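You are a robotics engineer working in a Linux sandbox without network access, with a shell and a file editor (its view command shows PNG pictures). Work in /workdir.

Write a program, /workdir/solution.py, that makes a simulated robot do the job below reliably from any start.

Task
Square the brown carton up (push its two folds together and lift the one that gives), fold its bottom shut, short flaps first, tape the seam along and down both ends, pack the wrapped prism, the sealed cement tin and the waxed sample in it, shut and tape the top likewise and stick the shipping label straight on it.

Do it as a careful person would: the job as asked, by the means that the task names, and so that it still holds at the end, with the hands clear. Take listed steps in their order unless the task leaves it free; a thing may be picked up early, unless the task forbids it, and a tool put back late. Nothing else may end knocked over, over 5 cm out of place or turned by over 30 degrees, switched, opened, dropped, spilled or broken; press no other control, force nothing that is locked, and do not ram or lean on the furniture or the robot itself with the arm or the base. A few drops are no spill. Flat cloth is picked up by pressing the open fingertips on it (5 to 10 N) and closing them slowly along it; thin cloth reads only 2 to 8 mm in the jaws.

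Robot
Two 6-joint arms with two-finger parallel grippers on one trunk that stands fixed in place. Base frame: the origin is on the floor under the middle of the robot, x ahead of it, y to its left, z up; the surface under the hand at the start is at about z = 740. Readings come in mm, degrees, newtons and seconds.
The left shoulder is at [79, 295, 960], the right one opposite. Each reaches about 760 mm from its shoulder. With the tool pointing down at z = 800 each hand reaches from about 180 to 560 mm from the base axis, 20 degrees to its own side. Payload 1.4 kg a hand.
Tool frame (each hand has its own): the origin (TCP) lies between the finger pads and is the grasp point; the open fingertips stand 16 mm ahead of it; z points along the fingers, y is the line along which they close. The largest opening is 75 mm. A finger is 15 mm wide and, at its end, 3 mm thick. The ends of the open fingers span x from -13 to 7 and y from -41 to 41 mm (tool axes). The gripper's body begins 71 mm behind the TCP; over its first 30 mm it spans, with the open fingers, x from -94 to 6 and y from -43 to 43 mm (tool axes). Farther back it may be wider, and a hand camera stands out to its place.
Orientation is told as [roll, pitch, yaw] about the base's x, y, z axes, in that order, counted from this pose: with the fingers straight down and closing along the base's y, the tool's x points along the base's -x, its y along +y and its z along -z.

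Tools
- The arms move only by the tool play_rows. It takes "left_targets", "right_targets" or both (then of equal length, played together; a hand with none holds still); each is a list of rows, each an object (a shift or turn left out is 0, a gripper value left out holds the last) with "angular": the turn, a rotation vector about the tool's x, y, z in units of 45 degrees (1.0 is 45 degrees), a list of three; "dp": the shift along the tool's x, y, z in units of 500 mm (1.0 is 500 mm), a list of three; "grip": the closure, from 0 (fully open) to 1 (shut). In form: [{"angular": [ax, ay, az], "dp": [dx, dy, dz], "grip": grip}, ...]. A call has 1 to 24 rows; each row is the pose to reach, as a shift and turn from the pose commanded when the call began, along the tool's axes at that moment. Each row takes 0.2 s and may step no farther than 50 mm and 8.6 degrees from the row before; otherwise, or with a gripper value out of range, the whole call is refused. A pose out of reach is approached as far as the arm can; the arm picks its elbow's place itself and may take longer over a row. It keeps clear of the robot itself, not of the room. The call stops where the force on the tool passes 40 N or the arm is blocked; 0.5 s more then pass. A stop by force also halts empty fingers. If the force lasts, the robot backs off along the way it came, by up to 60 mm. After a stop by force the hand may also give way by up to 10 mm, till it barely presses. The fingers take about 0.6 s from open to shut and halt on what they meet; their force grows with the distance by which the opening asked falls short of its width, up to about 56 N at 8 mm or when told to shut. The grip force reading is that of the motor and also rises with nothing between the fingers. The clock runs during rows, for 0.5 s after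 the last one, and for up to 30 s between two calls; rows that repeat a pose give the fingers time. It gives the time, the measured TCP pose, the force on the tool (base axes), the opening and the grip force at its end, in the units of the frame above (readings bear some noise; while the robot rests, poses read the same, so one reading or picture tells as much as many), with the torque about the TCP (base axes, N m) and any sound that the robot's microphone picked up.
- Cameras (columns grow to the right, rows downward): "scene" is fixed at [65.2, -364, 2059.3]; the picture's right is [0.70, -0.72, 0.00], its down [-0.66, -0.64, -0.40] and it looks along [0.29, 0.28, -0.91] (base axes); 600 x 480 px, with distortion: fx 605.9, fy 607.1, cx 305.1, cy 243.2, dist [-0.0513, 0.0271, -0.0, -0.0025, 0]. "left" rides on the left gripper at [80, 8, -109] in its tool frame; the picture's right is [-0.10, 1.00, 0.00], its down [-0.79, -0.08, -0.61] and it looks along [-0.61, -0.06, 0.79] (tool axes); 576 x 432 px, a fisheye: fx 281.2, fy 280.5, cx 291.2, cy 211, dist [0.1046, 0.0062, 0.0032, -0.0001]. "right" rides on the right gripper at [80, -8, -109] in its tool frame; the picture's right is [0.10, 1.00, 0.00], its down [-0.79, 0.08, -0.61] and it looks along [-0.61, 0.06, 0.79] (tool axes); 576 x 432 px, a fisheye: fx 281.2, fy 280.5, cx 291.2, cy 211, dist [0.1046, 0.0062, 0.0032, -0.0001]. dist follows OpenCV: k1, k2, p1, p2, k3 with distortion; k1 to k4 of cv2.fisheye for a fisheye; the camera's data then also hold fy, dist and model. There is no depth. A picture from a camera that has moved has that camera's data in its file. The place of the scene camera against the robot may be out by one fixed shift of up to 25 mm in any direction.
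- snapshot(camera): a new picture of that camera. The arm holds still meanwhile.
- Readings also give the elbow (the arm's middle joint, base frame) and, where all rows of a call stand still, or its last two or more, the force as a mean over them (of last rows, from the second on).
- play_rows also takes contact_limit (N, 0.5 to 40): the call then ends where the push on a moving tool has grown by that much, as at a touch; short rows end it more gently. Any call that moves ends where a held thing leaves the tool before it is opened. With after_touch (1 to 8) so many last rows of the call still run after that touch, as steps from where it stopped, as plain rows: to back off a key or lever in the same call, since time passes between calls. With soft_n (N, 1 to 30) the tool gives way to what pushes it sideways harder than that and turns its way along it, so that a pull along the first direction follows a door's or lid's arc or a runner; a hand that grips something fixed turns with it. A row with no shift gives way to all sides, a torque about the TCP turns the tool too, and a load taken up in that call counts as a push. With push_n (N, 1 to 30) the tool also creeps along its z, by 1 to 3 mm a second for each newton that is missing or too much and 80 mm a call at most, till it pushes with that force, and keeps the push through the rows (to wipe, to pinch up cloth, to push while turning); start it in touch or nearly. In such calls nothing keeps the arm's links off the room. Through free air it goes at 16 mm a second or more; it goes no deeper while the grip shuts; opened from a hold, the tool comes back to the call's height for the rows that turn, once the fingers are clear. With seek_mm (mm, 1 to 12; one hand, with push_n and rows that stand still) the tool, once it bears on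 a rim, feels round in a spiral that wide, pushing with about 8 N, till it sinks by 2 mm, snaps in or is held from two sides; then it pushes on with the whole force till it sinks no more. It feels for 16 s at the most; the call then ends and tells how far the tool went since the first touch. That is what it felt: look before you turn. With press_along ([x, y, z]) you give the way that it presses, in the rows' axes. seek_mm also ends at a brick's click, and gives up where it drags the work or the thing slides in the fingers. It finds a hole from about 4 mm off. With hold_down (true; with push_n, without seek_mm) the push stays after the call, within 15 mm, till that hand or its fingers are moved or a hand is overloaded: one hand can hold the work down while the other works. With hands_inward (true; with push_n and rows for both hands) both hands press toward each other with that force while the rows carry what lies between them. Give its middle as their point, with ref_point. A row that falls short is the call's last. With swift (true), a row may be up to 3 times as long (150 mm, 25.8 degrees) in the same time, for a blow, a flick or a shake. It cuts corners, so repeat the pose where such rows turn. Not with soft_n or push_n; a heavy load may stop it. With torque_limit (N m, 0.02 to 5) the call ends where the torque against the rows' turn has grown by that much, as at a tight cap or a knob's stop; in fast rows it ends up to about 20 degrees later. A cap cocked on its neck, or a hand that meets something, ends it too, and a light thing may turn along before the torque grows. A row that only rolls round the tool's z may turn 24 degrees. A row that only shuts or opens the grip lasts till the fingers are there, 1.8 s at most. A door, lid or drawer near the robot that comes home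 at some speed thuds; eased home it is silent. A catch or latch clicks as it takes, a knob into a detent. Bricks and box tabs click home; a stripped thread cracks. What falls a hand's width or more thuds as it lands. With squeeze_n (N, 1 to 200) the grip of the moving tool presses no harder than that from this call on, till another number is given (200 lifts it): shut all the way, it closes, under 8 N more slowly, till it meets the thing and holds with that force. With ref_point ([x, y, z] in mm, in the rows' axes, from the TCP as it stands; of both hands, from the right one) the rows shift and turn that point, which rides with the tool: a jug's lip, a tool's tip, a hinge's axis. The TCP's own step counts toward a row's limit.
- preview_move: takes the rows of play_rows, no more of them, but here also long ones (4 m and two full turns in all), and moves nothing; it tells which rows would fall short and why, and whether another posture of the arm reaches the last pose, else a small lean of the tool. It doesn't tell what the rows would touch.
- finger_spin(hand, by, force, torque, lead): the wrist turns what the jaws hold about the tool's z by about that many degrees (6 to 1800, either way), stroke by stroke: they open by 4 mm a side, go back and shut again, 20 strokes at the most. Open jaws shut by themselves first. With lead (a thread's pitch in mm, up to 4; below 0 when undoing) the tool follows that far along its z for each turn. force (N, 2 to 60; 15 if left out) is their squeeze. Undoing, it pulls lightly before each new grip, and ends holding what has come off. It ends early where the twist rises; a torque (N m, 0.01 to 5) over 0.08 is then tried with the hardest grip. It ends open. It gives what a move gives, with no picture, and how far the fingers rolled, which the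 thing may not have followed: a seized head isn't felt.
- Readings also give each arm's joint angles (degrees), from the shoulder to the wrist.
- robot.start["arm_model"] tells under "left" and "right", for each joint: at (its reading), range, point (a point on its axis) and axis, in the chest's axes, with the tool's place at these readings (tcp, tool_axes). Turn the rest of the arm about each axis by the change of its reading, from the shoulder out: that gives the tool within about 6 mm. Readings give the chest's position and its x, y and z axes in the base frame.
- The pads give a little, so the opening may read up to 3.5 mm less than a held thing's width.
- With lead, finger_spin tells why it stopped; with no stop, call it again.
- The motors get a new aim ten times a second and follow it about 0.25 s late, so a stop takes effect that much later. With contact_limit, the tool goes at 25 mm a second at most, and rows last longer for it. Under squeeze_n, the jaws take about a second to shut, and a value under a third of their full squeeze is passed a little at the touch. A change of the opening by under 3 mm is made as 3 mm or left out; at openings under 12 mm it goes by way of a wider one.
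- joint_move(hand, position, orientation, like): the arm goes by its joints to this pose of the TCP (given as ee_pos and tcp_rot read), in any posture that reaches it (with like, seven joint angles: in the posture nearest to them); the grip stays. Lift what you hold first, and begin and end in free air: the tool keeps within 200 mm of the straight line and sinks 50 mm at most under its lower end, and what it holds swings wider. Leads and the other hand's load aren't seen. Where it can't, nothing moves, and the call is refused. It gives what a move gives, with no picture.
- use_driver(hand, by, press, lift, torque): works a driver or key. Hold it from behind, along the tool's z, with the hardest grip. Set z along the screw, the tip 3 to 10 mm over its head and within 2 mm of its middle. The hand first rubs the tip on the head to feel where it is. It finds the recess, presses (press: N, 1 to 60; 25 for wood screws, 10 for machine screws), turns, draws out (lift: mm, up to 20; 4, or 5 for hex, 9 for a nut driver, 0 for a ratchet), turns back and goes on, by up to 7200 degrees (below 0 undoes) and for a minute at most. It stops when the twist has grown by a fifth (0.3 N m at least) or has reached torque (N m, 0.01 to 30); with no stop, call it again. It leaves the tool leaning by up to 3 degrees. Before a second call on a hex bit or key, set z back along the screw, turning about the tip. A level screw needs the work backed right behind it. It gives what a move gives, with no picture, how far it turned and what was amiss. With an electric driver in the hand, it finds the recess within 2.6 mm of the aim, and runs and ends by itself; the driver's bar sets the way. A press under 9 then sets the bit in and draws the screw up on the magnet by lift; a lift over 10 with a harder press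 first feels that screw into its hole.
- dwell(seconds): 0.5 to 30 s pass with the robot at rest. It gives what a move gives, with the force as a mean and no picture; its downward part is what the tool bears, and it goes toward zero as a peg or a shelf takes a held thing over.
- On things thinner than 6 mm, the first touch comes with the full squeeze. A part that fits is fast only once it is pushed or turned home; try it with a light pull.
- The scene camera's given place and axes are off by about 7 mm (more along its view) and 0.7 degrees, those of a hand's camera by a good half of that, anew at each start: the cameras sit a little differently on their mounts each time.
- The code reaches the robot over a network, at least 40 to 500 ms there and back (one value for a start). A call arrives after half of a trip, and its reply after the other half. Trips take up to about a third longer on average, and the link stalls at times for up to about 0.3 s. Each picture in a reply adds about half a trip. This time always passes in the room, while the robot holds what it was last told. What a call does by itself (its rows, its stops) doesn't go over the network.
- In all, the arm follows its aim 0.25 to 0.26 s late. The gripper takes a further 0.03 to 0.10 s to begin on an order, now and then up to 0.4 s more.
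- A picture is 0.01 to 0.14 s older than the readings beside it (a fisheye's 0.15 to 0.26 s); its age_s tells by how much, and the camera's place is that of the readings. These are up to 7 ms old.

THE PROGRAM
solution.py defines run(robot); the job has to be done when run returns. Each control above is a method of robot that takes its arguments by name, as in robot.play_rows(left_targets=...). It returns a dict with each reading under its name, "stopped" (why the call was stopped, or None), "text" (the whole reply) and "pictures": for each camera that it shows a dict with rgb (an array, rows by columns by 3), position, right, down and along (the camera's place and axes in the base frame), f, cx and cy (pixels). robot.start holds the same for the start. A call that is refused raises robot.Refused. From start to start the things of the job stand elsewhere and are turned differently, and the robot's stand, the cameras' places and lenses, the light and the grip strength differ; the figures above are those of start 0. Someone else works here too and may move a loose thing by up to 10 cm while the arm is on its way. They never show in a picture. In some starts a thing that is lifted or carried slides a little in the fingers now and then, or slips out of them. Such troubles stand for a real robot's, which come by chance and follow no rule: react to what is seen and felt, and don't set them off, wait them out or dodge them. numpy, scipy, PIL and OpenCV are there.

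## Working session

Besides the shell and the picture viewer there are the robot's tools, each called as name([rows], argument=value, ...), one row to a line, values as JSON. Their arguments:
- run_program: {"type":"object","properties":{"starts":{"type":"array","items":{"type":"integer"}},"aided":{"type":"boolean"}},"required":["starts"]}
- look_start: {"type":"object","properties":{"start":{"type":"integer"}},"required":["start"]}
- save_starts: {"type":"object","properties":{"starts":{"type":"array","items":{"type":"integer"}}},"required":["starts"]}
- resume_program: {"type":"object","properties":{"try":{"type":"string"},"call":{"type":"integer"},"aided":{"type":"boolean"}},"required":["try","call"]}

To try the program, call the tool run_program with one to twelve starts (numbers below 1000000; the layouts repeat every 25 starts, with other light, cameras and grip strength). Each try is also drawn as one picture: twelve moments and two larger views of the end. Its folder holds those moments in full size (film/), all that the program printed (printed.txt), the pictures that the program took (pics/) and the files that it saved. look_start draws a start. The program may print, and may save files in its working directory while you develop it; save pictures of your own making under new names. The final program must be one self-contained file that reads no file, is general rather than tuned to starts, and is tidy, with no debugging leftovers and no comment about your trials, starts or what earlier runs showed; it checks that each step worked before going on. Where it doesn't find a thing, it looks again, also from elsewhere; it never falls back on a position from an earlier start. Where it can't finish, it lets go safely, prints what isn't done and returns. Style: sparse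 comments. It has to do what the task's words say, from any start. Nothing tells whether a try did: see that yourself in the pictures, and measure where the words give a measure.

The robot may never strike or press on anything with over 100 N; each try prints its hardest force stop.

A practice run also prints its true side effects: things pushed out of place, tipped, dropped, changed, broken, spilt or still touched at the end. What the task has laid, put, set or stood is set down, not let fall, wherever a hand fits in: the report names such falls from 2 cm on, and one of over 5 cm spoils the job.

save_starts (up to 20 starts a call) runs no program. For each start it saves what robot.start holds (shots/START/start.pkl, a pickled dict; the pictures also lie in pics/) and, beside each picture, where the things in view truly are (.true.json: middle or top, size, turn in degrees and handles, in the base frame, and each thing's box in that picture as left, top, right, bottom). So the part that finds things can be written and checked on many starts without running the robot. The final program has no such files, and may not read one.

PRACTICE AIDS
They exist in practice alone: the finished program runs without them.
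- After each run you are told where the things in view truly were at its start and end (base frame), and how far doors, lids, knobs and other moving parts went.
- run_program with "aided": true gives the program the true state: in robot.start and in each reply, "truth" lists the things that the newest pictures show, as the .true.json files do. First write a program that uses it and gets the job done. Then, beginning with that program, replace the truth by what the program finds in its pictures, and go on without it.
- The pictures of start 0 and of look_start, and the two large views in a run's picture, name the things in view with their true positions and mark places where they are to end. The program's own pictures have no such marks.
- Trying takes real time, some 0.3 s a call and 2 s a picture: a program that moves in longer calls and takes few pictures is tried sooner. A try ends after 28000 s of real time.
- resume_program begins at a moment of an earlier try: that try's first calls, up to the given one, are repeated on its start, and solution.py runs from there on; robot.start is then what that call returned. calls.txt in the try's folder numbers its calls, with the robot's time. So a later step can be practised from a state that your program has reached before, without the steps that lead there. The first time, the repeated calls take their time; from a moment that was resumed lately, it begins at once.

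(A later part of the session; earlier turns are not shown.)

```bash
cd /workdir && cat src/40_rig.py src/45_choice.py
```

```text
class Trouble(Exception):
    pass


# Per joint: how far friction holds it behind its command, its droop, its play (degrees), its stiffness (N m / rad).
FRICTION = vec(0.38, 1.05, 0.95, 1.28, 1.12, 0.87)
DROOP = vec(0, 0.22, 0.2, 0.05, 0, 0)
PLAY = vec(0.17, 0.06, 0.03, 0.05, 0.08, 0.08)
STIFFNESS = vec(80, 80, 80, 10, 10, 10)
USUAL_POSTURE = vec(5, 15, 95, 70, 90, 0)
TRUNK = [Box(pose(), (-200, -400, 0), (125, 400, 900), "trunk"), Drum((-20, 0), 60, 1700, "mast")]
PARK = {h: pose((300, -430 * SIDE[h], 1000), DOWN_AXES) for h in HANDS}
TABLE_TOP = Box(pose(), (0, -2000, 0), (2000, 2000, TABLE), "table")


def friction(q):
    return FRICTION + vec(0, 0.9 * sind(q[1]), 0, 0, 0, 0)


def between(A, B, mm=30.0, deg=5.0):
    d, a = gap(A, B)
    n = max(1, math.ceil(max(d / mm, a / deg)))
    return [blend(A, B, (k + 1) / n) for k in range(n)]


def through(poses, mm=30.0, deg=5.0):
    return [T for A, B in zip(poses, poses[1:]) for T in between(A, B, mm, deg)]


class Arm:
    """State of one arm. Poses are true ones; `error` (joint offsets, base, camera mount) maps readings to them."""

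    def __init__(self, hand, reply):
        self.hand = hand
        self.set_error(np.zeros(18))
        self.lean = np.zeros(6)
        self.read(reply)
        self.command = self.q.copy()
        self.aim = self.q.copy()
        self.sure = False
        self.load = None
        self.weight = None

    def set_error(self, error):
        self.error = error
        base = arm_base(self.hand)
        drift = (fk(self.hand, USUAL_POSTURE + error[:6]) - fk(self.hand, USUAL_POSTURE))[:3, 3]
        self.base = pose(base - drift + error[6:9], rotvec(error[9:12])) @ pose(-base)
        self.unbase = inv(self.base)
        self.mount = pose(error[12:15], rotvec(error[15:18]))

    def read(self, reply):
        h = self.hand
        self.told = read_pose(reply, h)
        self.q = read_joints(reply, h)
        finer = ik(h, self.told)[0]
        if np.abs(finer - self.q).max() < 0.4:
            self.q = finer
        self.force = np.array(reply.get(h + "_mean force", reply[h + "_force"]), float)
        self.moment = np.array(reply[h + "_moment"], float)
        self.opening = reply[h + "_opening"]

    def at(self, q):
        return self.base @ fk(self.hand, q + self.error[:6])

    def solve(self, T):
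        q, spare = ik(self.hand, self.unbase @ T)
        q = q - self.error[:6]
        return q, min(spare if q[2] < 20 else 99, (q - JOINT_LOW).min(), (JOINT_HIGH - q).min())

    @property
    def now(self):
        return self.at(self.q - PLAY * self.lean)

    @property
    def goal(self):
        return self.at(self.aim)

    def give(self, q):
        """How far (mm) the tool gives to a newton."""
        J = jacobian(self.hand, q)[:3]
        return 1000 * (J / STIFFNESS) @ J.T + 0.5 * np.eye(3)

    def force_for(self, shift):
        return np.linalg.solve(self.give(self.q), shift)

    def balls(self, q=None, opening=None, load=True):
        q = self.q if q is None else q
        tool = hand_balls(self.hand, round(self.opening if opening is None else opening))
        if load and self.load is not None:
            tool = np.vstack([tool, self.load])
        return np.vstack([moved(self.at(q), tool), moved(self.base, arm_balls(self.hand, q + self.error[:6]))])

    def bulk(self, q=None, opening=None):
        """A coarse cover, as an obstacle for the other arm."""
        q = self.q if q is None else q
        half = (self.opening if opening is None else opening) / 2
        fingers = np.array([(x, s * (half + y), z, r) for s in (-1, 1) for x, y, z, r in
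                            ((-4, 0, 4, 13), (-10, 4, -20, 19), (-12, 12, -50, 27), (-50, 8, -55, 27))])
        rest = self.balls(q, opening)
        return Balls(np.vstack([moved(self.at(q), fingers), rest[rest[:, 3] > 0]]), self.hand + " arm")


class Rig:
    def __init__(self, robot):
        self.robot = robot
        self.arm = {h: Arm(h, robot.start) for h in HANDS}
        self.scene_error = pose()
        self.rng = np.random.default_rng(0)
        self.heard = []

    def call(self, name, **args):
        reply = getattr(self.robot, name)(**args)
        dev_reply(self, name, reply)  # dev
        for line in re.findall(r"heard: (.*)", reply["text"]):
            self.heard += line.split(", ")
        if "left_ee_pos" in reply:
            for arm in self.arm.values():
                arm.read(reply)
        return reply

    def other(self, hand):
        return self.arm["left" if hand == "right" else "right"]

    def look(self, camera):
        view = View(self.call("snapshot", camera=camera)["pictures"][camera])
        view.camera = camera
        view.joints = {h: a.q - PLAY * a.lean for h, a in self.arm.items()}
        view.openings = {h: a.opening for h, a in self.arm.items()}
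        if camera in HANDS:
            view.mount = inv(self.arm[camera].told) @ view.told
        self.aim_view(view)
        dev_view(self, view)  # dev
        return view

    def aim_view(self, view):
        if view.camera in HANDS:
            arm = self.arm[view.camera]
            view.T = arm.at(view.joints[view.camera]) @ view.mount @ arm.mount
        else:
            view.T = view.told @ self.scene_error

    def resync(self, hand):
        """Makes the commanded pose known again; needs free air."""
        arm = self.arm[hand]
        if arm.sure:
            return
        q = np.clip(arm.q, JOINT_LOW + 1, JOINT_HIGH - 1)
        T = fk(hand, q)
        try:
            self.call("joint_move", hand=hand, position=T[:3, 3].tolist(),
                      orientation=told_angles(T[:3, :3]).tolist(), like=np.insert(q, 2, 0).tolist())
        except self.robot.Refused as why:
            log("resync refused", why); DEV["n"] += 1  # dev
            return
        arm.command, arm.aim, arm.lean, arm.sure = q, arm.q.copy(), np.zeros(6), True

    def commands(self, arm, joints, pushes, lean):
        """Commands that lead the joints by their friction and by the give under load."""
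        out, last = [], arm.aim
        for q, push in zip(joints, pushes):
            lean = np.clip(lean + (q - last) / 0.15, -1, 1)
            last = q
            wrench = np.zeros(6)
            wrench[:len(push)] = push
            if arm.weight is not None:
                lift = UP * arm.weight[0]
                wrench += np.r_[lift, np.cross(fk(arm.hand, q)[:3, :3] @ arm.weight[1] / 1000, lift)]
            give = np.degrees(jacobian(arm.hand, q).T @ wrench / STIFFNESS) if wrench.any() else 0.0
            out.append((np.clip(q + lean * friction(q) - DROOP + give, JOINT_LOW + 0.5, JOINT_HIGH - 0.5), q, lean))
        return out

    def run(self, paths, grip=None, push=None, rest=1, **options):
        """Plays poses (or joint angles) for one or both hands. Returns why it stopped, or None."""
        count = max(len(p) for p in paths.values()) + rest

        def padded(items):
            return list(items) + [items[-1]] * (count - len(items))

        plans, grips = {}, {}
        for h, path in paths.items():
            arm = self.arm[h]
            joints = [np.clip(p if np.ndim(p) == 1 else arm.solve(p)[0], JOINT_LOW, JOINT_HIGH) for p in path]
            dev_reach(arm, path)  # dev
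            force = (push or {}).get(h, np.zeros(3))
            plans[h] = self.commands(arm, padded(joints), padded(force if isinstance(force, list) else [force]), arm.lean)
            value = (grip or {}).get(h)
            grips[h] = padded(value if isinstance(value, list) else [value])
        steps, last = [], {h: self.arm[h].command for h in paths}
        for k in range(count):
            gaps = [gap(fk(h, last[h]), fk(h, plans[h][k][0])) for h in paths]
            n = max(1, math.ceil(max(max(d / 46, a / 7.9) for d, a in gaps)))
            for i in range(1, n + 1):
                steps.append({h: (last[h] + (plans[h][k][0] - last[h]) * i / n, *plans[h][k][1:], grips[h][k])
                              for h in paths})
            last = {h: plans[h][k][0] for h in paths}
        size = math.ceil(len(steps) / math.ceil(len(steps) / 24))
        size = DEV.get("chunk") or size  # dev
        while steps:
            stopped, done = self.play(steps[:size], options)
            if DEV.get("chunk"): DEV["trace"](self)  # dev
            if stopped and ("left the tool" not in stopped or any(self.arm[h].load is not None for h in paths)):
                return stopped
            steps = steps[done:]
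        return None

    def play(self, steps, options):
        args = {}
        for h in steps[0]:
            origin, rows = inv(fk(h, self.arm[h].command)), []
            for step in steps:
                D = origin @ fk(h, step[h][0])
                rows.append({"dp": (D[:3, 3] / 500).tolist(), "angular": (rotlog(D[:3, :3]) / 45).tolist()})
                if step[h][3] is not None:
                    rows[-1]["grip"] = float(step[h][3])
            args[h + "_targets"] = rows
        reply = self.call("play_rows", **args, **options)
        row = re.search(r"in row (\d+)", reply["stopped"] or "")
        for h in steps[0]:
            arm = self.arm[h]
            if reply["stopped"]:
                track = [arm.command] + [step[h][0] for step in steps]
                track = [a + (b - a) * t for a, b in zip(track, track[1:]) for t in np.linspace(0, 1, 9)]
                arm.sure = "now the measured one" in reply["text"]
                arm.command = arm.q.copy() if arm.sure else min(track, key=lambda q: norm(fk(h, q)[:3, 3] - arm.told[:3, 3]))
                arm.aim, arm.lean = arm.q.copy(), np.zeros(6)
            else:
                arm.command, arm.aim, arm.lean = steps[-1][h][:3]
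        dev_moved(self, list(steps[0]), reply)  # dev
        return reply["stopped"], max(1, int(row[1]) - 1) if row else len(steps)

    def go(self, hand, *poses, mm=30.0, deg=5.0, grip=None, push=None, **options):
        path = through([self.arm[hand].goal, *poses], mm, deg)
        return self.run({hand: path}, {hand: grip}, None if push is None else {hand: push}, **options)

    def go_both(self, left, right, mm=30.0, deg=5.0, **options):
        ends = {"left": left, "right": right}
        n = max(len(between(self.arm[h].goal, ends[h], mm, deg)) for h in HANDS)
        return self.run({h: [blend(self.arm[h].goal, ends[h], (k + 1) / n) for k in range(n)] for h in HANDS}, **options)

    def follow(self, paths, push, most, rows=3):
        """Plays paths against a load, adding up to `most` newtons to the expected push where a hand falls behind."""
        extra = {h: np.zeros(3) for h in paths}
        for k in range(0, max(map(len, paths.values())), rows):
            stopped = self.run({h: path[k:k + rows] for h, path in paths.items()}, rest=0,
                               push={h: [force + extra[h] for force in push[h][k:k + rows]] for h in paths})
            if stopped:
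                return stopped
            for h in paths:
                extra[h] = limited(extra[h] + 0.7 * self.arm[h].force_for((self.arm[h].goal - self.arm[h].now)[:3, 3]), most)
        return None

    def trim(self, *hands, within=3.5, tries=2):
        """Nudges the joints that friction has left off their aim."""
        for _ in range(tries):
            step = {}
            for arm in (self.arm[h] for h in hands):
                if gap(arm.now, arm.goal)[0] > within:
                    miss, lead = arm.aim - arm.q + PLAY * arm.lean, arm.command - arm.q
                    way, off = np.sign(miss), np.abs(miss) > np.where(miss * arm.lean > 0, 0.1, 0.35)
                    command = arm.q + miss + way * np.maximum(way * lead, 0.85 * friction(arm.q) - way * DROOP)
                    step[arm.hand] = (np.where(off, command, arm.command), arm.aim, np.where(off, way, arm.lean), None)
            if not step:
                return
            self.play([step] * 2, {})

    def grip(self, hand, opening, squeeze=None, push=None):
        options = {} if squeeze is None else {"squeeze_n": squeeze}
        return self.run({hand: [self.arm[hand].aim]}, {hand: 1 - opening / 75}, push and {hand: vec(*push)}, 2, **options)

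    def plan(self, hand, end, things, margin=20.0, opening=None):
        """A way for the joints from the present aim to `end` that keeps clear of the things."""
        arm = self.arm[hand]
        things = list(things) + TRUNK + [TABLE_TOP, self.other(hand).bulk()]
        ends = [arm.aim, end]

        def rooms(q):
            balls = arm.balls(q, opening)
            return np.array([room(balls, [t]) for t in things])

        tips = [arm.at(q) for q in ends]
        slack = [np.minimum(rooms(q) - 1.5, margin) for q in ends]

        def free(q):
            T = arm.at(q)
            need = np.full(len(things), margin)
            for tip, near in zip(tips, slack):
                need = np.minimum(need, near + 0.25 * norm(T[:3, 3] - tip[:3, 3]))
            return self.unfolded(hand, q) and (rooms(q) >= need).all()

        def clear(a, b):
            n = math.ceil(reach_of(b - a) / 14)
            order = sorted(range(1, n + 1), key=lambda k: -(k & -k))
            return all(free(a + (b - a) * k / n) for k in order)

        if clear(*ends):
            return ends
        trees = [[(ends[0], None)], [(ends[1], None)]]
        low = np.maximum(np.minimum(*ends) - vec(30, 45, 40, 45, 35, 35), JOINT_LOW + 3)
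        high = np.minimum(np.maximum(*ends) + vec(25, 15, 35, 35, 35, 35), JOINT_HIGH - 3)

        def grow(tree, target, limit):
            node = min(tree, key=lambda n: reach_of(n[0] - target))
            for _ in range(limit):
                far = reach_of(target - node[0])
                q = target if far < 60 else node[0] + (target - node[0]) * 60 / far
                if not clear(node[0], q):
                    break
                node = (q, node)
                tree.append(node)
                if far < 60:
                    return node, True
            return node, False

        for turn in range(900):
            side = turn % 2
            target = self.rng.uniform(low, high)
            if turn < 8:
                T = tips[side]
                target, spare = arm.solve(shifted(T, [UP * 90, -T[:3, 2] * 90, UP * 160, UP * 70 - T[:3, 2] * 110][turn // 2]))
                if spare < 1:
                    continue
            a, _ = grow(trees[side], target, 4)
            b, met = grow(trees[1 - side], a[0], 40)
            if met:
                break
        else:
            return None
        halves = []
        for node in ((a, b) if side == 0 else (b, a)):
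            halves.append([])
            while node is not None:
                halves[-1].append(node[0])
                node = node[1]
        way = halves[0][::-1] + halves[1][1:]
        for _ in range(40):
            i, j = sorted(self.rng.integers(0, len(way), 2))
            if j > i + 1 and clear(way[i], way[j]):
                way[i + 1:j] = []
        return way

    @staticmethod
    def unfolded(hand, q):
        """Whether the hand and its camera stay clear of their own arm."""
        shoulder, elbow, pitch, _, T = arm_chain(hand, q)
        links = np.array([a + (b - a) * t for a, b in ((shoulder - UP * 60, elbow), (elbow, pitch)) for t in (0, 0.2, 0.4, 0.6, 0.8)])
        ends = apply(T, [CAMERA_AT[hand], TIP])
        return np.linalg.norm(links[:, None] - ends, axis=-1).min() > 105

    def travel(self, hand, target, things, margin=20.0, opening=None, speed=1.0, rest=1):
        arm = self.arm[hand]
        end = target if np.ndim(target) == 1 else arm.solve(target)[0]
        widest = max(arm.opening, opening or 0)
        way = self.plan(hand, end, things, margin, widest) or self.plan(hand, end, things, margin / 3, widest)
        if way is None:
            raise Trouble(f"no free way for the {hand} hand")
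        path = []
        for a, b in zip(way, way[1:]):
            d, turn = np.sum([gap(fk(hand, a + (b - a) * t), fk(hand, a + (b - a) * (t + 0.25))) for t in (0, 0.25, 0.5, 0.75)], 0)
            n = max(1, math.ceil(max(d / 40, turn / 7, np.abs(b - a).max() / 8) / speed))
            path += [a + (b - a) * (k + 1) / n for k in range(n)] + [b]
        grip = None if opening is None else {hand: 1 - opening / 75}
        return self.run({hand: path[:-1]}, grip, rest=rest)


def reach_of(dq):
    """Roughly how far (mm) a change of the joints moves the hand."""
    return norm(dq * vec(9, 9, 7, 4.5, 3.3, 2.2))


def strain(q, spare):
    """How awkward a posture is: near a limit, stretched out, or with the wrist's axes in line."""
    return max(0, 10 - spare) ** 2 / 4 + max(0, 62 - q[2]) ** 2 / 40 + max(0, abs(q[4] - 90) - 58) ** 2 / 20


def rank(rig, hand, options, things, opening, count=1, clear=15.0, least=2.0):
    """The best of the options (cost, poses, value). A pose may come with things of its own, which it may touch."""
    arm, ranked = rig.arm[hand], []
    for cost, steps, value in options:
        steps = [step if isinstance(step, tuple) else (step, []) for step in steps]
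        joints, worst = [], 0.0
        for T, _ in steps:
            q, spare = arm.solve(T)
            if spare < 2 or (joints and np.abs(q - joints[-1]).max() > 75):
                break
            joints.append(q)
            worst = max(worst, strain(q, spare))
        else:
            ranked.append((cost + worst, len(ranked), joints, steps, value))
    best = []
    for cost, _, joints, steps, value in sorted(ranked):
        if len(best) == count and cost >= best[-1][0]:
            break
        tight = clear
        for q, (T, touched) in zip(joints, steps):
            balls = arm.balls(q, opening)
            relief = np.maximum(0, clear + 2 - 0.13 * np.linalg.norm((balls[:, :3] - apply(T, TIP)) @ T[:3, ::2], axis=1))
            tight = min(tight, room(balls, list(things) + TRUNK), room(balls - np.outer(relief, (0, 0, 0, 1)), touched + [TABLE_TOP]))
            if tight < least or not rig.unfolded(hand, q):
                break
        else:
            best = sorted(best + [(cost + (clear - tight) ** 2 / 4, value, joints)], key=lambda b: b[0])[:count]
    return best


def choose(rig, hand, options, things, opening, **margins):
    return (rank(rig, hand, options, things, opening, **margins) or [(math.inf, None)])[0][:2]


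def in_step(a, b):
    return min(room(one.balls, [other]) for one, other in zip(a, b))


def choose_pair(rig, options, things, openings, apart=in_step):
    """The best options for both hands at once: they have to keep clear of each other, too."""
    found = [[(cost, value, [rig.arm[h].bulk(q, openings[h]) for q in joints])
              for cost, value, joints in rank(rig, h, options(h), things, openings[h], 12)] for h in HANDS]
    best = (math.inf, None)
    for a in found[0]:
        for b in found[1]:
            if a[0] + b[0] < best[0]:
                tight = apart(a[2], b[2])
                cost = a[0] + b[0] + max(0, 25 - tight) ** 2 / 20
                if tight > 0 and cost < best[0]:
                    best = (cost, {"left": a[1], "right": b[1]})
    return best


def tip_on(point, R, toward, opening=0.0):
    """Pose whose fingertips' middle lies over `point`, their foremost corner in the plane there."""
    lead = np.abs(toward @ R[:, :2]) @ (8, opening / 2 + 3)
    return place(point - toward * lead, R, TIP)


def leaning(rng, direction, most, least=0.0):
    """A random tool orientation within so many degrees of a direction."""
    slant = math.sqrt(rng.uniform(least ** 2, most ** 2))
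    return axes(direction, x=(0.3, 0.5, 0.7)) @ rz(rng.uniform(0, 360)) @ ry(slant) @ rz(rng.uniform(0, 360))
```

```bash
cd /workdir && cat src/50_sight.py src/60_work.py
```

```text
# Points on the outer and inner edges of the open fingers as the left camera sees them; the right one is its mirror.
FINGER_OUTLINE = [
    (-1, [(7, -41.2, 10.2), (7, -43.7, -4.7), (7, -47.1, -16.7), (7, -51.2, -26.6), (7, -55.0, -35.6), (7, -58.8, -44.9)]),
    (1, [(1.5, -37.5, 11.8), (-5.3, -37.5, 7.2), (-11, -37.5, 1), (-16, -37.5, -5.4), (-20.7, -37.5, -12.5), (-25.6, -37.5, -19.6)]),
    (1, [(7, 40.7, 7.6), (7, 43.4, -7.4), (7, 47.2, -18.8), (7, 50.9, -27.6), (7, 54.2, -35.6), (7, 57.0, -42.4)]),
    (-1, [(-6.9, 37.5, 23.3), (-14.2, 37.5, 17.3), (-20.7, 37.5, 10), (-26, 37.5, 1.9), (-30.7, 37.5, -6.6), (-35.2, 37.5, -15.3)])]
LENGTH, WIDTH, HEIGHT, FLAP, CARD = 220.0, 150.0, 101.0, 76.0, 3.5
ARM_DOUBT = vec(1.2, 1.2, 1.2, 3, 3, 3, 4, 4, 4, 0.6, 0.6, 0.6, 3, 3, 5, 0.4, 0.4, 0.4)
SCENE_DOUBT = vec(14, 14, 20, 0.7, 0.7, 0.7)


def warmth(view):
    """Log of red over blue: card lies near 0.85, the table near -0.3, grey things near 0."""
    if not hasattr(view, "warm"):
        rgb = view.rgb.astype(np.float32) + 8
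        view.warm = cv2.GaussianBlur(np.log(rgb[..., 0] / rgb[..., 2]), (0, 0), 0.7)
    return view.warm


def across(view, points, along, outward):
    """Pixels of edge points, and the picture's unit normals there, pointing outward."""
    px = view.project(points)
    t = view.project(points + along) - px
    n = np.column_stack([-t[:, 1], t[:, 0]]) / (np.linalg.norm(t, axis=1)[:, None] + 1e-9)
    return px, n * np.where(((view.project(points + outward) - px) * n).sum(1) < 0, -1, 1)[:, None]


def card_edges(view, px, normals, reach):
    """Searches along the normals for where card gives way to something colder."""
    steps = np.arange(-reach - 3, reach + 3.01, 0.5)
    lines = px[:, None] + normals[:, None] * steps[None, :, None]
    warm, light, seen = view.sample(lines, warmth(view)), view.sample(lines).max(-1), view.inside(lines, 2)
    a, b = np.s_[:, :-12], np.s_[:, 12:]
    fits = seen[a] & seen[b] & (warm[a] > 0.4) & (warm[b] < 0.1) & (warm[a] - warm[b] > 0.5) & (light[b] > 70)
    slope = (warm[:, 5:-7] - warm[:, 7:-5]) * fits
    return slope.max(1) > 0.06, px + normals * steps[slope.argmax(1) + 6][:, None]


def flat_outline(eye):
    """Points and outward normals of the flat carton's outline as seen from `eye`, in its own frame."""
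    left, right, end, wall = -LENGTH / 2, LENGTH / 2 + WIDTH, HEIGHT / 2 + FLAP, HEIGHT / 2
    edges = [((left, -wall + 6), (left, wall - 6), (-1, 0), 7, 0), ((right, -wall + 6), (right, wall - 6), (1, 0), 13, 5)]
    for s in (-1, 1):
        edges += [((left + 10, s * end), (30, s * end), (0, s), 3.5, 0), ((50, s * end), (100, s * end), (0, s), 13, 0),
                  ((120, s * end), (right - 10, s * end), (0, s), 13, 8),
                  ((left + 3, s * (wall + 8)), (left + 3, s * (end - 8)), (-1, 0), 6, 0),
                  ((right - 3, s * (wall + 8)), (right - 3, s * (end - 8)), (1, 0), 13, 6)]
    points, normals = [], []
    for a, b, n, top, foot in edges:
        a, b, n = vec(*a, 0), vec(*b, 0), vec(*n, 0)
        for t in np.linspace(0, 1, int(norm(b - a) / 9)):
            p = a + (b - a) * t
            points.append(p + UP * (foot if (eye - p) @ n > 0 else top))
            normals.append(n)
    return np.array(points), np.array(normals)


def finger_edges(view, hand, mount, reach):
    """Model points, found pixels and normals on the outlines of the open fingers."""
    light = np.log(cv2.GaussianBlur(view.rgb.max(2).astype(np.float32), (0, 0), 0.8) + 40)
    steps = np.arange(-reach - 1, reach + 1.01, 0.25)
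    found = []
    for side, points in FINGER_OUTLINE:
        points = np.array(points) * vec(1, -SIDE[hand], 1)
        px = view.project(points, mount)
        t = np.gradient(px, axis=0)
        n = np.column_stack([-t[:, 1], t[:, 0]]) / np.linalg.norm(t, axis=1)[:, None]
        n *= np.sign(n[:, :1]) * side * -SIDE[hand]
        line = view.sample(px[:, None] + n[:, None] * steps[None, :, None], light)
        rise = line[:, 8:] - line[:, :-8]
        good = rise.max(1) > 0.12
        found.append((points[good], (px + n * steps[rise.argmax(1) + 4][:, None])[good], n[good]))
    return [np.vstack(part) for part in zip(*found)]


def on_table(x, y, yaw):
    return pose((x, y, TABLE), rz(yaw))


def adjust(rig, views, flat, flat_doubt=(30, 30, 5)):
    """Fits the errors of both arms and of the scene camera, and the flat carton's place, to pictures of it."""
    doubt = np.r_[ARM_DOUBT, ARM_DOUBT, SCENE_DOUBT, flat_doubt]

    def settle(x):
        x = x * doubt
        rig.arm["left"].set_error(x[:18])
        rig.arm["right"].set_error(x[18:36])
        rig.scene_error = pose(x[36:39], rotvec(x[39:42]))
        for view in views:
            rig.aim_view(view)
        return flat @ pose((x[42], x[43], 0), rz(x[44]))

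    def misfit(x):
        place = settle(x)
        parts = [((v.project(apply(place, p)) - px) * n).sum(1) for v, p, px, n in outlines]
        parts += [((v.project(p, v.mount @ rig.arm[v.camera].mount) - px) * n).sum(1) for v, p, px, n in fingers]
        return np.concatenate(parts)

    x = np.zeros(len(doubt))
    for reach in (60, 40, 25, 14, 8, 4, 3):
        place, outlines, fingers = settle(x), [], []
        for view in views:
            points, outward = flat_outline(apply(inv(place), view.T[:3, 3]))
            outward = outward @ place[:3, :3].T
            px, normals = across(view, apply(place, points), np.cross(outward, UP), outward)
            good, px = card_edges(view, px, normals, reach if view.fisheye else min(reach, 8))
            outlines.append((view, points[good], px[good], normals[good]))
            if view.fisheye:
                mount = view.mount @ rig.arm[view.camera].mount
                fingers.append((view, *finger_edges(view, view.camera, mount, min(reach, 14))))
        x = robust_fit(misfit, x, max(0.8, reach / 4), 1 / max(3, reach / 2))
    left_over = float(np.median(np.abs(misfit(x))))
    return settle(x), left_over


def robust_fit(misfit, x, scale, weight, rounds=2):
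    """Gauss-Newton steps on Cauchy-weighted misfits, with a unit prior on x."""
    for _ in range(rounds):
        r = misfit(x)
        J = np.column_stack([(misfit(x + d * 1e-3) - r) / 1e-3 for d in np.eye(len(x))])
        step = np.zeros(len(x))
        for _ in range(6):
            w = weight ** 2 / (1 + ((r + J @ step) / scale) ** 2)
            step = -np.linalg.solve(J.T @ (J * w[:, None]) + np.eye(len(x)), J.T @ (w * r) + x)
        x = x + step
    return x


def survey_postures(rig, hand, target, things, count=6):
    """Unlike postures from which the hand's camera sees the target."""
    arm, found = rig.arm[hand], []
    things = things + TRUNK + [rig.other(hand).bulk()]
    for tried in range(30000):
        q = rig.rng.uniform((-35, -20, 70, -45, 50, -100), (65, 60, 140, 80, 130, 100))
        T = fk(hand, q)
        sight = target - apply(T, CAMERA_AT[hand])
        if (T[:3, :3].T @ unit(sight) @ unit((-0.45, 0, 0.9)) > cosd(16) and 200 < norm(sight) < 330 + tried / 80
                and sight[2] < -170 and room(arm.balls(q), things) > 35 and rig.unfolded(hand, q)):
            found.append(q)
        if len(found) == 40:
            break
    chosen = [arm.aim]
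    while len(chosen) <= min(count, len(found)):
        chosen.append(max(found, key=lambda q: min(norm((q - c) * vec(2, 1.5, 1, 1, 1, 0.5)) for c in chosen)))
    for k in range(1, len(chosen)):
        chosen[k:] = sorted(chosen[k:], key=lambda q: reach_of(q - chosen[k - 1]))
    return chosen[1:]


def viewing_posture(rig, hand, target, eye, things, slack=60.0):
    """A free posture with the hand's camera near `eye` and the target in the clear part of its picture."""
    arm, options = rig.arm[hand], []
    things = list(things) + TRUNK + [TABLE_TOP, rig.other(hand).bulk()]
    sight = axes((-0.35, 0.04 * SIDE[hand], 0.93), x=(1, 0, 0)).T
    for k in range(400):
        off = rig.rng.normal(0, slack * k / 400, 3)
        R = axes(np.asarray(target) - eye - off, x=(-1, 0, -1)) @ rz(rig.rng.uniform(-130, 130)) @ sight
        q, spare = arm.solve(place(eye + off, R, CAMERA_AT[hand]))
        if spare > 4:
            options.append((norm(off) + 0.04 * reach_of(q - arm.aim) + max(0, 65 - q[2]), k, q))
    for _, _, q in sorted(options):
        if rig.unfolded(hand, q) and room(arm.balls(q), things) > 20:
            return q
    return None


HALF = vec(LENGTH / 2 + CARD, WIDTH / 2 + CARD, HEIGHT / 2)
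RIM = HEIGHT / 2 + FLAP
LID = HEIGHT / 2 + CARD / 2


def carton_body(B, bottom=RIM, top=RIM):
    return Box(B, (-HALF[0], -HALF[1], -bottom), (HALF[0], HALF[1], top), "carton")


def resting(xy, yaw, spin, bottom, lift=0.0):
    """The carton's pose on the table; spin 0 is upright, -90 lying with its top away, 180 upside down."""
    R = rz(yaw) @ rx(spin)
    low = abs(R[2, 1]) * HALF[1] + max(R[2, 2] * bottom, -R[2, 2] * RIM)
    return pose((xy[0], xy[1], TABLE + low + lift), R)


def heading(B):
    return atan2d(B[1, 0], B[0, 0])


def turn_track(B, xy, yaw, by, bottom):
    spin = atan2d(B[2, 1], B[2, 2])

    def track(t):
        T = resting(B[:2, 3] + t * (xy - B[:2, 3]), heading(B) + t * wrap(yaw - heading(B)), spin + t * by, bottom)
        return shifted(T, UP * 10 * sind(180 * t))
    return track


def end_hold(rig, hand, spot, track, by, bottom, things, tries=600):
    """How one fingertip can press on its end wall and spin with it all along the track."""
    times = np.linspace(0, 1, 3 + abs(round(by / 45)))
    stations = [(t, track(t)) for t in times]
    bodies = [[carton_body(B, bottom)] for _, B in stations]

    def hold(leans, roll, t, B):
        inward = -SIDE[hand] * B[:3, 0]
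        lean = (leans[0] + t * (leans[1] - leans[0])) @ (np.cross(UP, inward), UP)
        R = rotvec(lean) @ rotvec(B[:3, 0] * (roll + by * t * 1.06)) @ axes(inward, x=UP)
        return tip_on(apply(B, spot), R, inward)

    def options():
        for _ in range(tries):
            ahead = np.clip(rig.rng.uniform(0, 33) + rig.rng.normal(0, 5, 2), 0, 33)
            leans = [vec(rig.rng.uniform(4, 13), -SIDE[hand] * a) for a in ahead]
            way = functools.partial(hold, leans, rig.rng.uniform(0, 360))
            yield ahead.max() / 6, [(way(t, B), body) for (t, B), body in zip(stations, bodies)], way
    return choose(rig, hand, options(), things, 0)


def turn_over(rig, B, xy, yaw, by, bottom, things, spots, skew=0.0, squeeze=7.0):
    track = turn_track(B, xy, yaw, by, bottom)
    best = (math.inf, None)
    for cost, y, z in spots:
        if cost < best[0]:
            found = {h: end_hold(rig, h, vec(SIDE[h] * HALF[0], y - SIDE[h] * skew, z), track, by, bottom, things) for h in HANDS}
            log("hold", y, z, [round(c, 1) for c, _ in found.values()])  # dev
            best = min(best, (cost + sum(c for c, _ in found.values()), {h: f for h, (_, f) in found.items()}), key=lambda b: b[0])
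    holds = best[1]
    if holds is None:
        raise Trouble("no hold for turning the carton")

    def both(t, lift=0.0, off=0.0):
        T = shifted(track(t), UP * lift)
        return {h: shifted(holds[h](t, T), SIDE[h] * T[:3, 0] * off) for h in HANDS}

    def play(steps, rest=1):
        """Steps are (time along the track, lift, distance from the wall, squeeze)."""
        poses = [both(*step[:3]) for step in steps]
        return rig.run({h: [p[h] for p in poses] for h in HANDS}, rest=rest,
                       push={h: [-SIDE[h] * track(step[0])[:3, 0] * step[3] for step in steps] for h in HANDS})

    for h in HANDS:
        rig.travel(h, both(0, off=20)[h], things + [carton_body(B, bottom)], opening=0)
    play([(0, 0, off, 0) for off in (15, 10, 6, 3, 0, -2)] + [(0, 0, -2, squeeze * k / 4) for k in range(1, 5)])
    n = max(8, round(abs(by) / 4))
    DEV['chunk'] = DEV.get('tumble')  # dev
    play([(0, lift, -2, squeeze) for lift in (5, 12, 20, 25)] + [((k + 1) / n, 25, -2, squeeze) for k in range(n)], rest=2)
    DEV["chunk"] = 0; rig.look("scene"); log(truth_box(1))  # dev
    play([(1, lift, -2, squeeze) for lift in (20, 14, 9, 5, 2, 0, -3)] + [(1, -3, -2, squeeze * k / 4) for k in (3, 2, 1, 0)]
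         + [(1, 0, off, 0) for off in (3, 8, 15, 25)])
    return track(1)


SIDES = [vec(1, 0, 0), vec(-1, 0, 0), vec(0, 1, 0), vec(0, -1, 0)]


def flap_frame(B, end, side, angle):
    """A flap's pose: its origin in the middle of its crease, z along it to its edge, x out of its outer face."""
    out = UP * end
    at = side * (HALF - CARD / 2) + out * (HEIGHT / 2 - 0.5 - CARD * abs(side[0]))
    return B @ pose(at, axes(out * cosd(angle) - side * sind(angle), x=side * cosd(angle) + out * sind(angle)))


def flap_plates(B, end, angles=(0, 0, 0, 0), thick=CARD):
    return [Box(flap_frame(B, end, side, angle), (-thick / 2, -half, 0), (thick / 2, half, FLAP), "flap")
            for side, angle, half in zip(SIDES, angles, (72, 72, 107, 107))]


def drag_flat(rig, C, goal, things, press=5.0):
    """Slides the flat carton with a fingertip of each hand pressed on it."""
    holds = {}
    for h in HANDS:
        def hold(spot, R, t, z=0.0):
            T = blend(C, goal, t)
            return tip_on(apply(T, spot) + UP * z, T[:3, :3] @ R, -UP)

        def options():
            for _ in range(500):
                spot = vec(75 + SIDE[h] * rig.rng.uniform(90, 150), rig.rng.uniform(-95, 0), 9)
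                R = leaning(rig.rng, -UP, 42)
                way = functools.partial(hold, spot, R)
                yield (190 - abs(spot[0] - 75) - spot[1] / 3) / 10 + 8 * (1 + R[2, 2]), [way(0, 30), way(0), way(1), way(1, 30)], way
        holds[h] = choose(rig, h, options(), things, 0)[1]
        if holds[h] is None:
            raise Trouble("the flat carton is out of reach")
    for h in HANDS:
        rig.travel(h, holds[h](0, 30), things + [flat_body(C)], opening=0)
    n = math.ceil(max(gap(holds[h](0), holds[h](1))[0] for h in HANDS) / 10)
    steps = ([(0, z, 0, 0) for z in (20, 12, 6, 2, 0)] + [(0, 0, 0.5, 0), (0, 0, 1, 0), (0, 0, 1, 0.5)]
             + [(k / n, 0, 1, 1) for k in range(n + 1)] + [(1, 0, 1, 1), (1, 0, 1, 0.5), (1, 0, 1, 0), (1, 0, 0.5, 0), (1, 0, 0, 0), (1, 12, 0, 0), (1, 30, 0, 0)])

    def force(h, t, down, ahead):
        way = unit((holds[h](t + 0.01) - holds[h](t))[:3, 3])
        return -UP * press * down + way * 0.5 * press * ahead
    rig.run({h: [holds[h](t, z) for t, z, _, _ in steps] for h in HANDS},
            push={h: [force(h, t, *f) for t, _, *f in steps] for h in HANDS})


def flat_body(C):
    return Box(C, (-LENGTH / 2, -RIM, 0), (LENGTH / 2 + WIDTH, RIM, 13), "carton")


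def wall_plates(B):
    return [Box(B, side * (HALF - CARD) - HALF * (1 - abs(side)), side * HALF + HALF * (1 - abs(side)), "wall") for side in SIDES]


def against(F, R, radius):
    """Pose of a shut hand that touches the outside of a flap at its middle, with its tip or with its side."""
    T = place(apply(F, (0, 0, radius)), R, TIP)
    p = apply(inv(F) @ T, SHUT_FINGERS)
    height = p[:, 0] + 2 * np.maximum(0, p[:, 2] - FLAP)
    weight = np.exp((height.min() - height) / 2)
    return shifted(T, F[:3, :3] @ (CARD / 2 - height.min(), -weight @ p[:, 1] / weight.sum(), 0))


class Folder:
    """A hand at one flap: shut, or open with both fingertips side by side along the crease."""

    def __init__(self, hand, side, R, turn, opening):
        self.hand, self.side, self.R, self.turn, self.opening = hand, side, R, turn, opening
        self.moment = 280.0 if side[0] else 410.0

    def on_flap(self, B, angle, off=0.0, radius=None):
        F = flap_frame(B, 1, self.side, angle)
        radius = radius or np.interp(angle, (90, 120), (60, 52))
        return shifted(against(F, rotvec(self.turn * min(1, angle / 110)) @ self.R, radius), F[:3, 0] * off)

    def on_wall(self, B, off=0.0):
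        F = flap_frame(B, 1, self.side, 0)
        return shifted(against(shifted(F, -UP * FLAP), self.R, FLAP - 14), F[:3, 0] * off)

    def force(self, B, angle, rest=0.0):
        return -flap_frame(B, 1, self.side, angle)[:3, 0] * self.moment / 60 * np.clip((angle - rest) / (13 + rest / 2), 0, 1)

    def reached(self, B, T):
        """The angle to which the hand at T has pushed the flap."""
        p = apply(inv(flap_frame(B, 1, self.side, 0)) @ T, SHUT_FINGERS)
        radius = np.hypot(p[:, 0], p[:, 2])
        return np.degrees(np.arctan2(-p[:, 0], p[:, 2]) + CARD / 2 / radius)[radius < max(FLAP, radius.min() + 1)].max()

    def skid(self, arm, B, angle):
        """How readily the soft wrist lets the tip run along the flap; it runs away at 1."""
        F = flap_frame(B, 1, self.side, angle)[:3, :3]
        C = F.T @ arm.give(arm.solve(self.on_flap(B, angle))[0]) @ F
        return self.moment / 60 ** 2 * (math.sqrt(C[0, 0] * C[2, 2]) - C[0, 2])


def folders(rig, B, pair, last, things):
    """A hand for each of two opposite flaps (0: the short ones, 1: the long ones), the farther one first."""
    walls = wall_plates(B) + flap_plates(B, 1)[2:] if pair == 0 else [carton_body(B, top=LID)]

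    def options(h, side):
        out = B[:3, :3] @ side
        other = Box(flap_frame(B, 1, -side, 0), (-2, -107, 0), (25, 107, FLAP))
        near = [walls + [other, Box(flap_frame(B, 1, side, a), (-25, -107, 0), (2, 107, FLAP))] for a in (48, 0, 50, last)]
        crease, best = np.cross(UP, out), unit(B[:3, 1] * 0.15 - SIDE[h] * B[:3, 0] * 0.6 - UP)
        for _ in range(200 if side[1] > 0 else 60):
            if side[1] > 0:
                end, turn = leaning(rig.rng, best, 22), vec(*rig.rng.normal(0, 9, 2), 0)
                one = Folder(h, side, rotvec(-turn) @ end, turn, 0)
                cost = 10 * norm(end[:, 2] - best) + norm(turn) / 8 + 15 * max(0, one.R[:, 2] @ out)
            else:
                lean, end = rig.rng.uniform(45, 85), rig.rng.uniform(*((27, 34), (30, 55))[pair])
                R = rotvec(crease * lean) @ axes(-UP, x=out * rig.rng.choice((1, -1)))
                one, cost = Folder(h, side, R, crease * (end - lean), (40, 70)[pair]), 0
            cost += 60 * max(0, max(one.skid(rig.arm[h], B, a) for a in (15, 35, 55)) - 0.4) ** 2
            yield cost, zip((one.on_wall(B, 10), one.on_flap(B, 0, 15), one.on_flap(B, 50), one.on_flap(B, last)), near), one

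    def apart(a, b):
        alone = min(room(x.balls, [y]) for x, y in [(a[0], y) for y in b] + [(x, b[0]) for x in a]) - 20
        return alone if pair else min(alone, room(a[3].balls, [b[3]]))

    cost, found = min((choose_pair(rig, lambda h: options(h, SIDES[2 * pair] * SIDE[h] * sign), things,
                                   {h: (40, 0 if SIDE[h] * sign > 0 else 70)[pair] for h in HANDS}, apart)
                       for sign in (1, -1)[:pair + 1]), key=lambda b: b[0])
    if found is None:
        raise Trouble("the flaps are out of reach")
    log("fold", pair, round(cost, 1), [(h, f.side, f.R[:, 2], [round(float(f.skid(rig.arm[h], B, a)), 2) for a in (15, 35, 55, 75)]) for h, f in found.items()])  # dev
    return sorted(found.values(), key=lambda one: -one.side.sum())


def break_flap(rig, B, one, stop, last=90):
    """Folds one flap while the other hand keeps the carton from sliding. Returns the carton's pose as that hand feels it."""
    arm, post, out = rig.arm[one.hand], rig.arm[stop], B[:3, :3] @ one.side
    stand, began, extra, now, angle = post.aim, post.now, np.zeros(3), B, 0.0
    for _ in range(14):
        angles = np.linspace(angle, min(max(0, one.reached(now, arm.now)) + 13, last), 4)[1:]
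        forces = [one.force(now, a) + extra for a in angles]
        rig.run({one.hand: [one.on_flap(now, a) for a in angles], stop: [stand]}, rest=0,
                push={one.hand: forces, stop: [out * max(0, -1.1 * f @ out + 0.2 * f[2]) for f in forces]})
        lag = (arm.goal - arm.now)[:3, 3]
        extra = limited(extra + 0.6 * arm.force_for(lag), 4.5)
        angle, now = angles[-1], shifted(B, out * ((post.now - began)[:3, 3] @ out))
        if DEV.get('chunk'): log('      lag', ints(lag), 'extra', extra, ints([angle, one.reached(now, arm.now)]))  # dev
        if norm(lag) > 35:
            break
        if one.reached(now, arm.now) > last - 4:
            return now
    raise Trouble("a flap did not fold")


def fold_pair(rig, B, pair, last, hold, things):
    one, two = folders(rig, B, pair, last, things)
    for f, radius in ((one, None), (two, 20)):
        rig.travel(f.hand, f.on_flap(B, 0, 15, radius), things + [carton_body(B)], opening=f.opening)
    rig.go_both(**{one.hand: one.on_flap(B, 0), two.hand: two.on_flap(B, 0, 0, 20)}, mm=5)
    DEV['chunk'] = DEV.get('fold', 0)  # dev
    B = break_flap(rig, B, one, two.hand)
    DEV['chunk'] = 0; trace(rig, "first")  # dev
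    rig.go(one.hand, one.on_flap(B, 70), one.on_flap(B, 45, 10), one.on_flap(B, 0, 15), one.on_wall(B, 10), mm=12)
    rig.go(two.hand, two.on_flap(B, 0, 10, 20), two.on_flap(B, 0, 10), mm=12)
    rig.go_both(**{one.hand: one.on_wall(B), two.hand: two.on_flap(B, 0)}, mm=5)
    DEV['chunk'] = DEV.get('fold', 0)  # dev
    B = break_flap(rig, B, two, one.hand)
    DEV['chunk'] = 0; trace(rig, "second")  # dev
    rig.go(two.hand, two.on_flap(B, 70), two.on_flap(B, 45, 10), mm=12)
    rig.go(one.hand, one.on_wall(B, 10), one.on_flap(B, 0, 15), mm=12)
    if pair == 0:
        rig.go(one.hand, one.on_flap(B, 45, 10))
        angles = np.arange(last, 45, -5)[::-1]
        rig.follow({f.hand: [f.on_flap(B, a) for a in angles] for f in (one, two)},
                   {f.hand: [f.force(B, a, 45) for a in angles] for f in (one, two)}, 3, 4)
        trace(rig, f"in {last} {hold}")  # dev
        rig.call("dwell", seconds=hold)
        rig.run({f.hand: [f.on_flap(B, a, (last - a) / 4) for a in np.linspace(last, last * 0.55, 8)] for f in (one, two)})
    rig.go_both(**{f.hand: shifted(rig.arm[f.hand].goal, UP * (65, 20)[pair]) for f in (one, two)})
    trace(rig, "rest")  # dev


def upright(B):
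    """The standing carton's frame with z up and x to the robot's right."""
    return pose(B[:3, 3], rz(wrap(heading(B) + 90, 180) - 90))


def astride(B, hand, along, across, twist=0.0):
    """Axes of a hand that closes across the seam, leaning inward along it and away from the robot."""
    return B[:3, :3] @ rz(twist) @ rx(across) @ ry(SIDE[hand] * along) @ axes(-UP, x=(SIDE[hand], 0, 0))


def finger_on(point, R, toward, opening, way):
    """Like tip_on, for the one finger that lies the given way from the other."""
    return shifted(tip_on(point, R, toward, -3), -R[:, 1] * np.sign(R[:, 1] @ way) * (opening / 2 + 1.5))


def on_flap(B, side, angle, u, radius, off=0.0):
    """A point on a flap's outer face, and the way into it; u counts along the carton's x or y."""
    F = flap_frame(B, 1, SIDES[side], angle)
    return apply(F, (CARD / 2 + off, 0, radius)) + B[:3, 1 - side // 2] * u, -F[:3, 0]


def crease_long(rig, B, goal, things, last=84, hold=0.0):
    """Pinches each long flap by one end and turns it in, so that both come to rest half shut."""
    def pinch(h, side, slant, flip, angle, back=0.0):
        F, inward = flap_frame(B, 1, side, min(angle, 77)), -SIDE[h] * B[:3, 0]
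        edge = flap_frame(B, 1, side, angle)[:3, 2]
        R = axes(inward * cosd(slant) - edge * sind(slant), x=edge * flip)
        return place(apply(F, (0, 0, 63)) - inward * 102, R, (-3, 0, back))

    def options(h, side):
        for slant in range(-25, 45, 5):
            for flip in (1, -1):
                way = functools.partial(pinch, h, side, slant, flip)
                body = [carton_body(B, top=HEIGHT / 2 - 12)]
                yield abs(slant - 15) / 10, [(T, body) for T in (way(0, 40), way(0), way(20), way(40, 40), way(40), way(60), way(last), way(60), way(40))] + [
                    blend(B, goal, t) @ inv(B) @ way(40, back) for t, back in ((0.2, 0), (0.6, 0), (1, 0), (1, 40)) if h == "left"], way

    found = min(({h: choose(rig, h, options(h, SIDES[2] * SIDE[h] * sign), things, 4) for h in HANDS} for sign in (1, -1)),
                key=lambda f: sum(cost for cost, _ in f.values()))
    log("crease", [(h, round(c, 1), w and w.args) for h, (c, w) in found.items()])  # dev
    ways = {h: way for h, (_, way) in found.items()}
    if None in ways.values():
        raise Trouble("the long flaps are out of reach")
    for h in HANDS:
        rig.travel(h, ways[h](0, 40), things + [carton_body(B)], opening=36)
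    rig.go_both(*[ways[h](0) for h in HANDS], mm=10)
    trace(rig, "at")  # dev
    rig.run({h: [ways[h](0)] for h in HANDS}, {h: 1 for h in HANDS}, rest=3)
    trace(rig, "shut " + str([a.opening for a in rig.arm.values()]))  # dev
    angles = np.linspace(0, last, 22)
    DEV['chunk'] = DEV.get('fold', 0)  # dev
    rig.run({h: [ways[h](a) for a in angles] for h in HANDS}, push={h: [-UP * 3 * sind(a) for a in angles] for h in HANDS})
    DEV['chunk'] = 0  # dev
    if hold:
        rig.call("dwell", seconds=hold)
    rig.run({h: [ways[h](a) for a in np.linspace(last, 40, 8)] for h in HANDS})

    def let_go(h, D):
        rig.run({h: [D @ ways[h](40, back) for back in (0, 0, 0, 10, 25, 40)]}, {h: 1 - 30 / 75})

    let_go("right", pose())
    rig.travel("right", PARK["right"], things + [carton_body(B)])
    rig.run({"left": [T @ inv(B) @ ways["left"](40) for T in between(B, goal, 8, 3)]}, rest=2)
    let_go("left", goal @ inv(B))
    trace(rig, "rest")  # dev


def pin_flaps(rig, B, things, along=-25.0):
    """The left hand presses both long flaps shut, a finger on each."""
    def reach(angle):
        return float(np.interp(angle, (45, 85), (37.5, 24)))

    def pin(R, angle, lift=0.0):
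        height = HEIGHT / 2 - 0.5 + ((HALF[1] - CARD / 2 - reach(angle)) * cosd(angle) + CARD / 2) / sind(angle)
        return tip_on(apply(B, (along, 0, height + lift)), R, -UP)

    def force(angle):
        return -UP * 2 * 420 * np.clip((angle - 40) / 32, 0, 1) * sind(angle) ** 2 / (HALF[1] - CARD / 2 - reach(angle))

    body = [carton_body(B, top=LID)]
    R = choose(rig, "left", [(abs(lean - 25) / 3, [pin(R, 40, 25), (pin(R, 90), body)], R)
                             for lean in range(10, 55, 5) for R in [astride(B, "left", lean, 0)]], things, 75)[1]
    if R is None:
        raise Trouble("the left hand cannot hold the flaps down")
    rig.travel("left", pin(R, 40, 25), things + [carton_body(B, top=RIM - 15)], opening=75)
    rig.go("left", pin(R, 40), mm=8)
    angles = [*np.arange(40, 91, 4.0), 90, 90]
    DEV['chunk'] = DEV.get('fold', 0)  # dev
    rig.run({"left": [pin(R, a) for a in angles]}, {"left": [1 - reach(a) / 37.5 for a in angles]},
            {"left": [force(a) for a in angles[:-1]] + [force(90) - UP * 4]}, rest=2)
    DEV['chunk'] = 0  # dev
```

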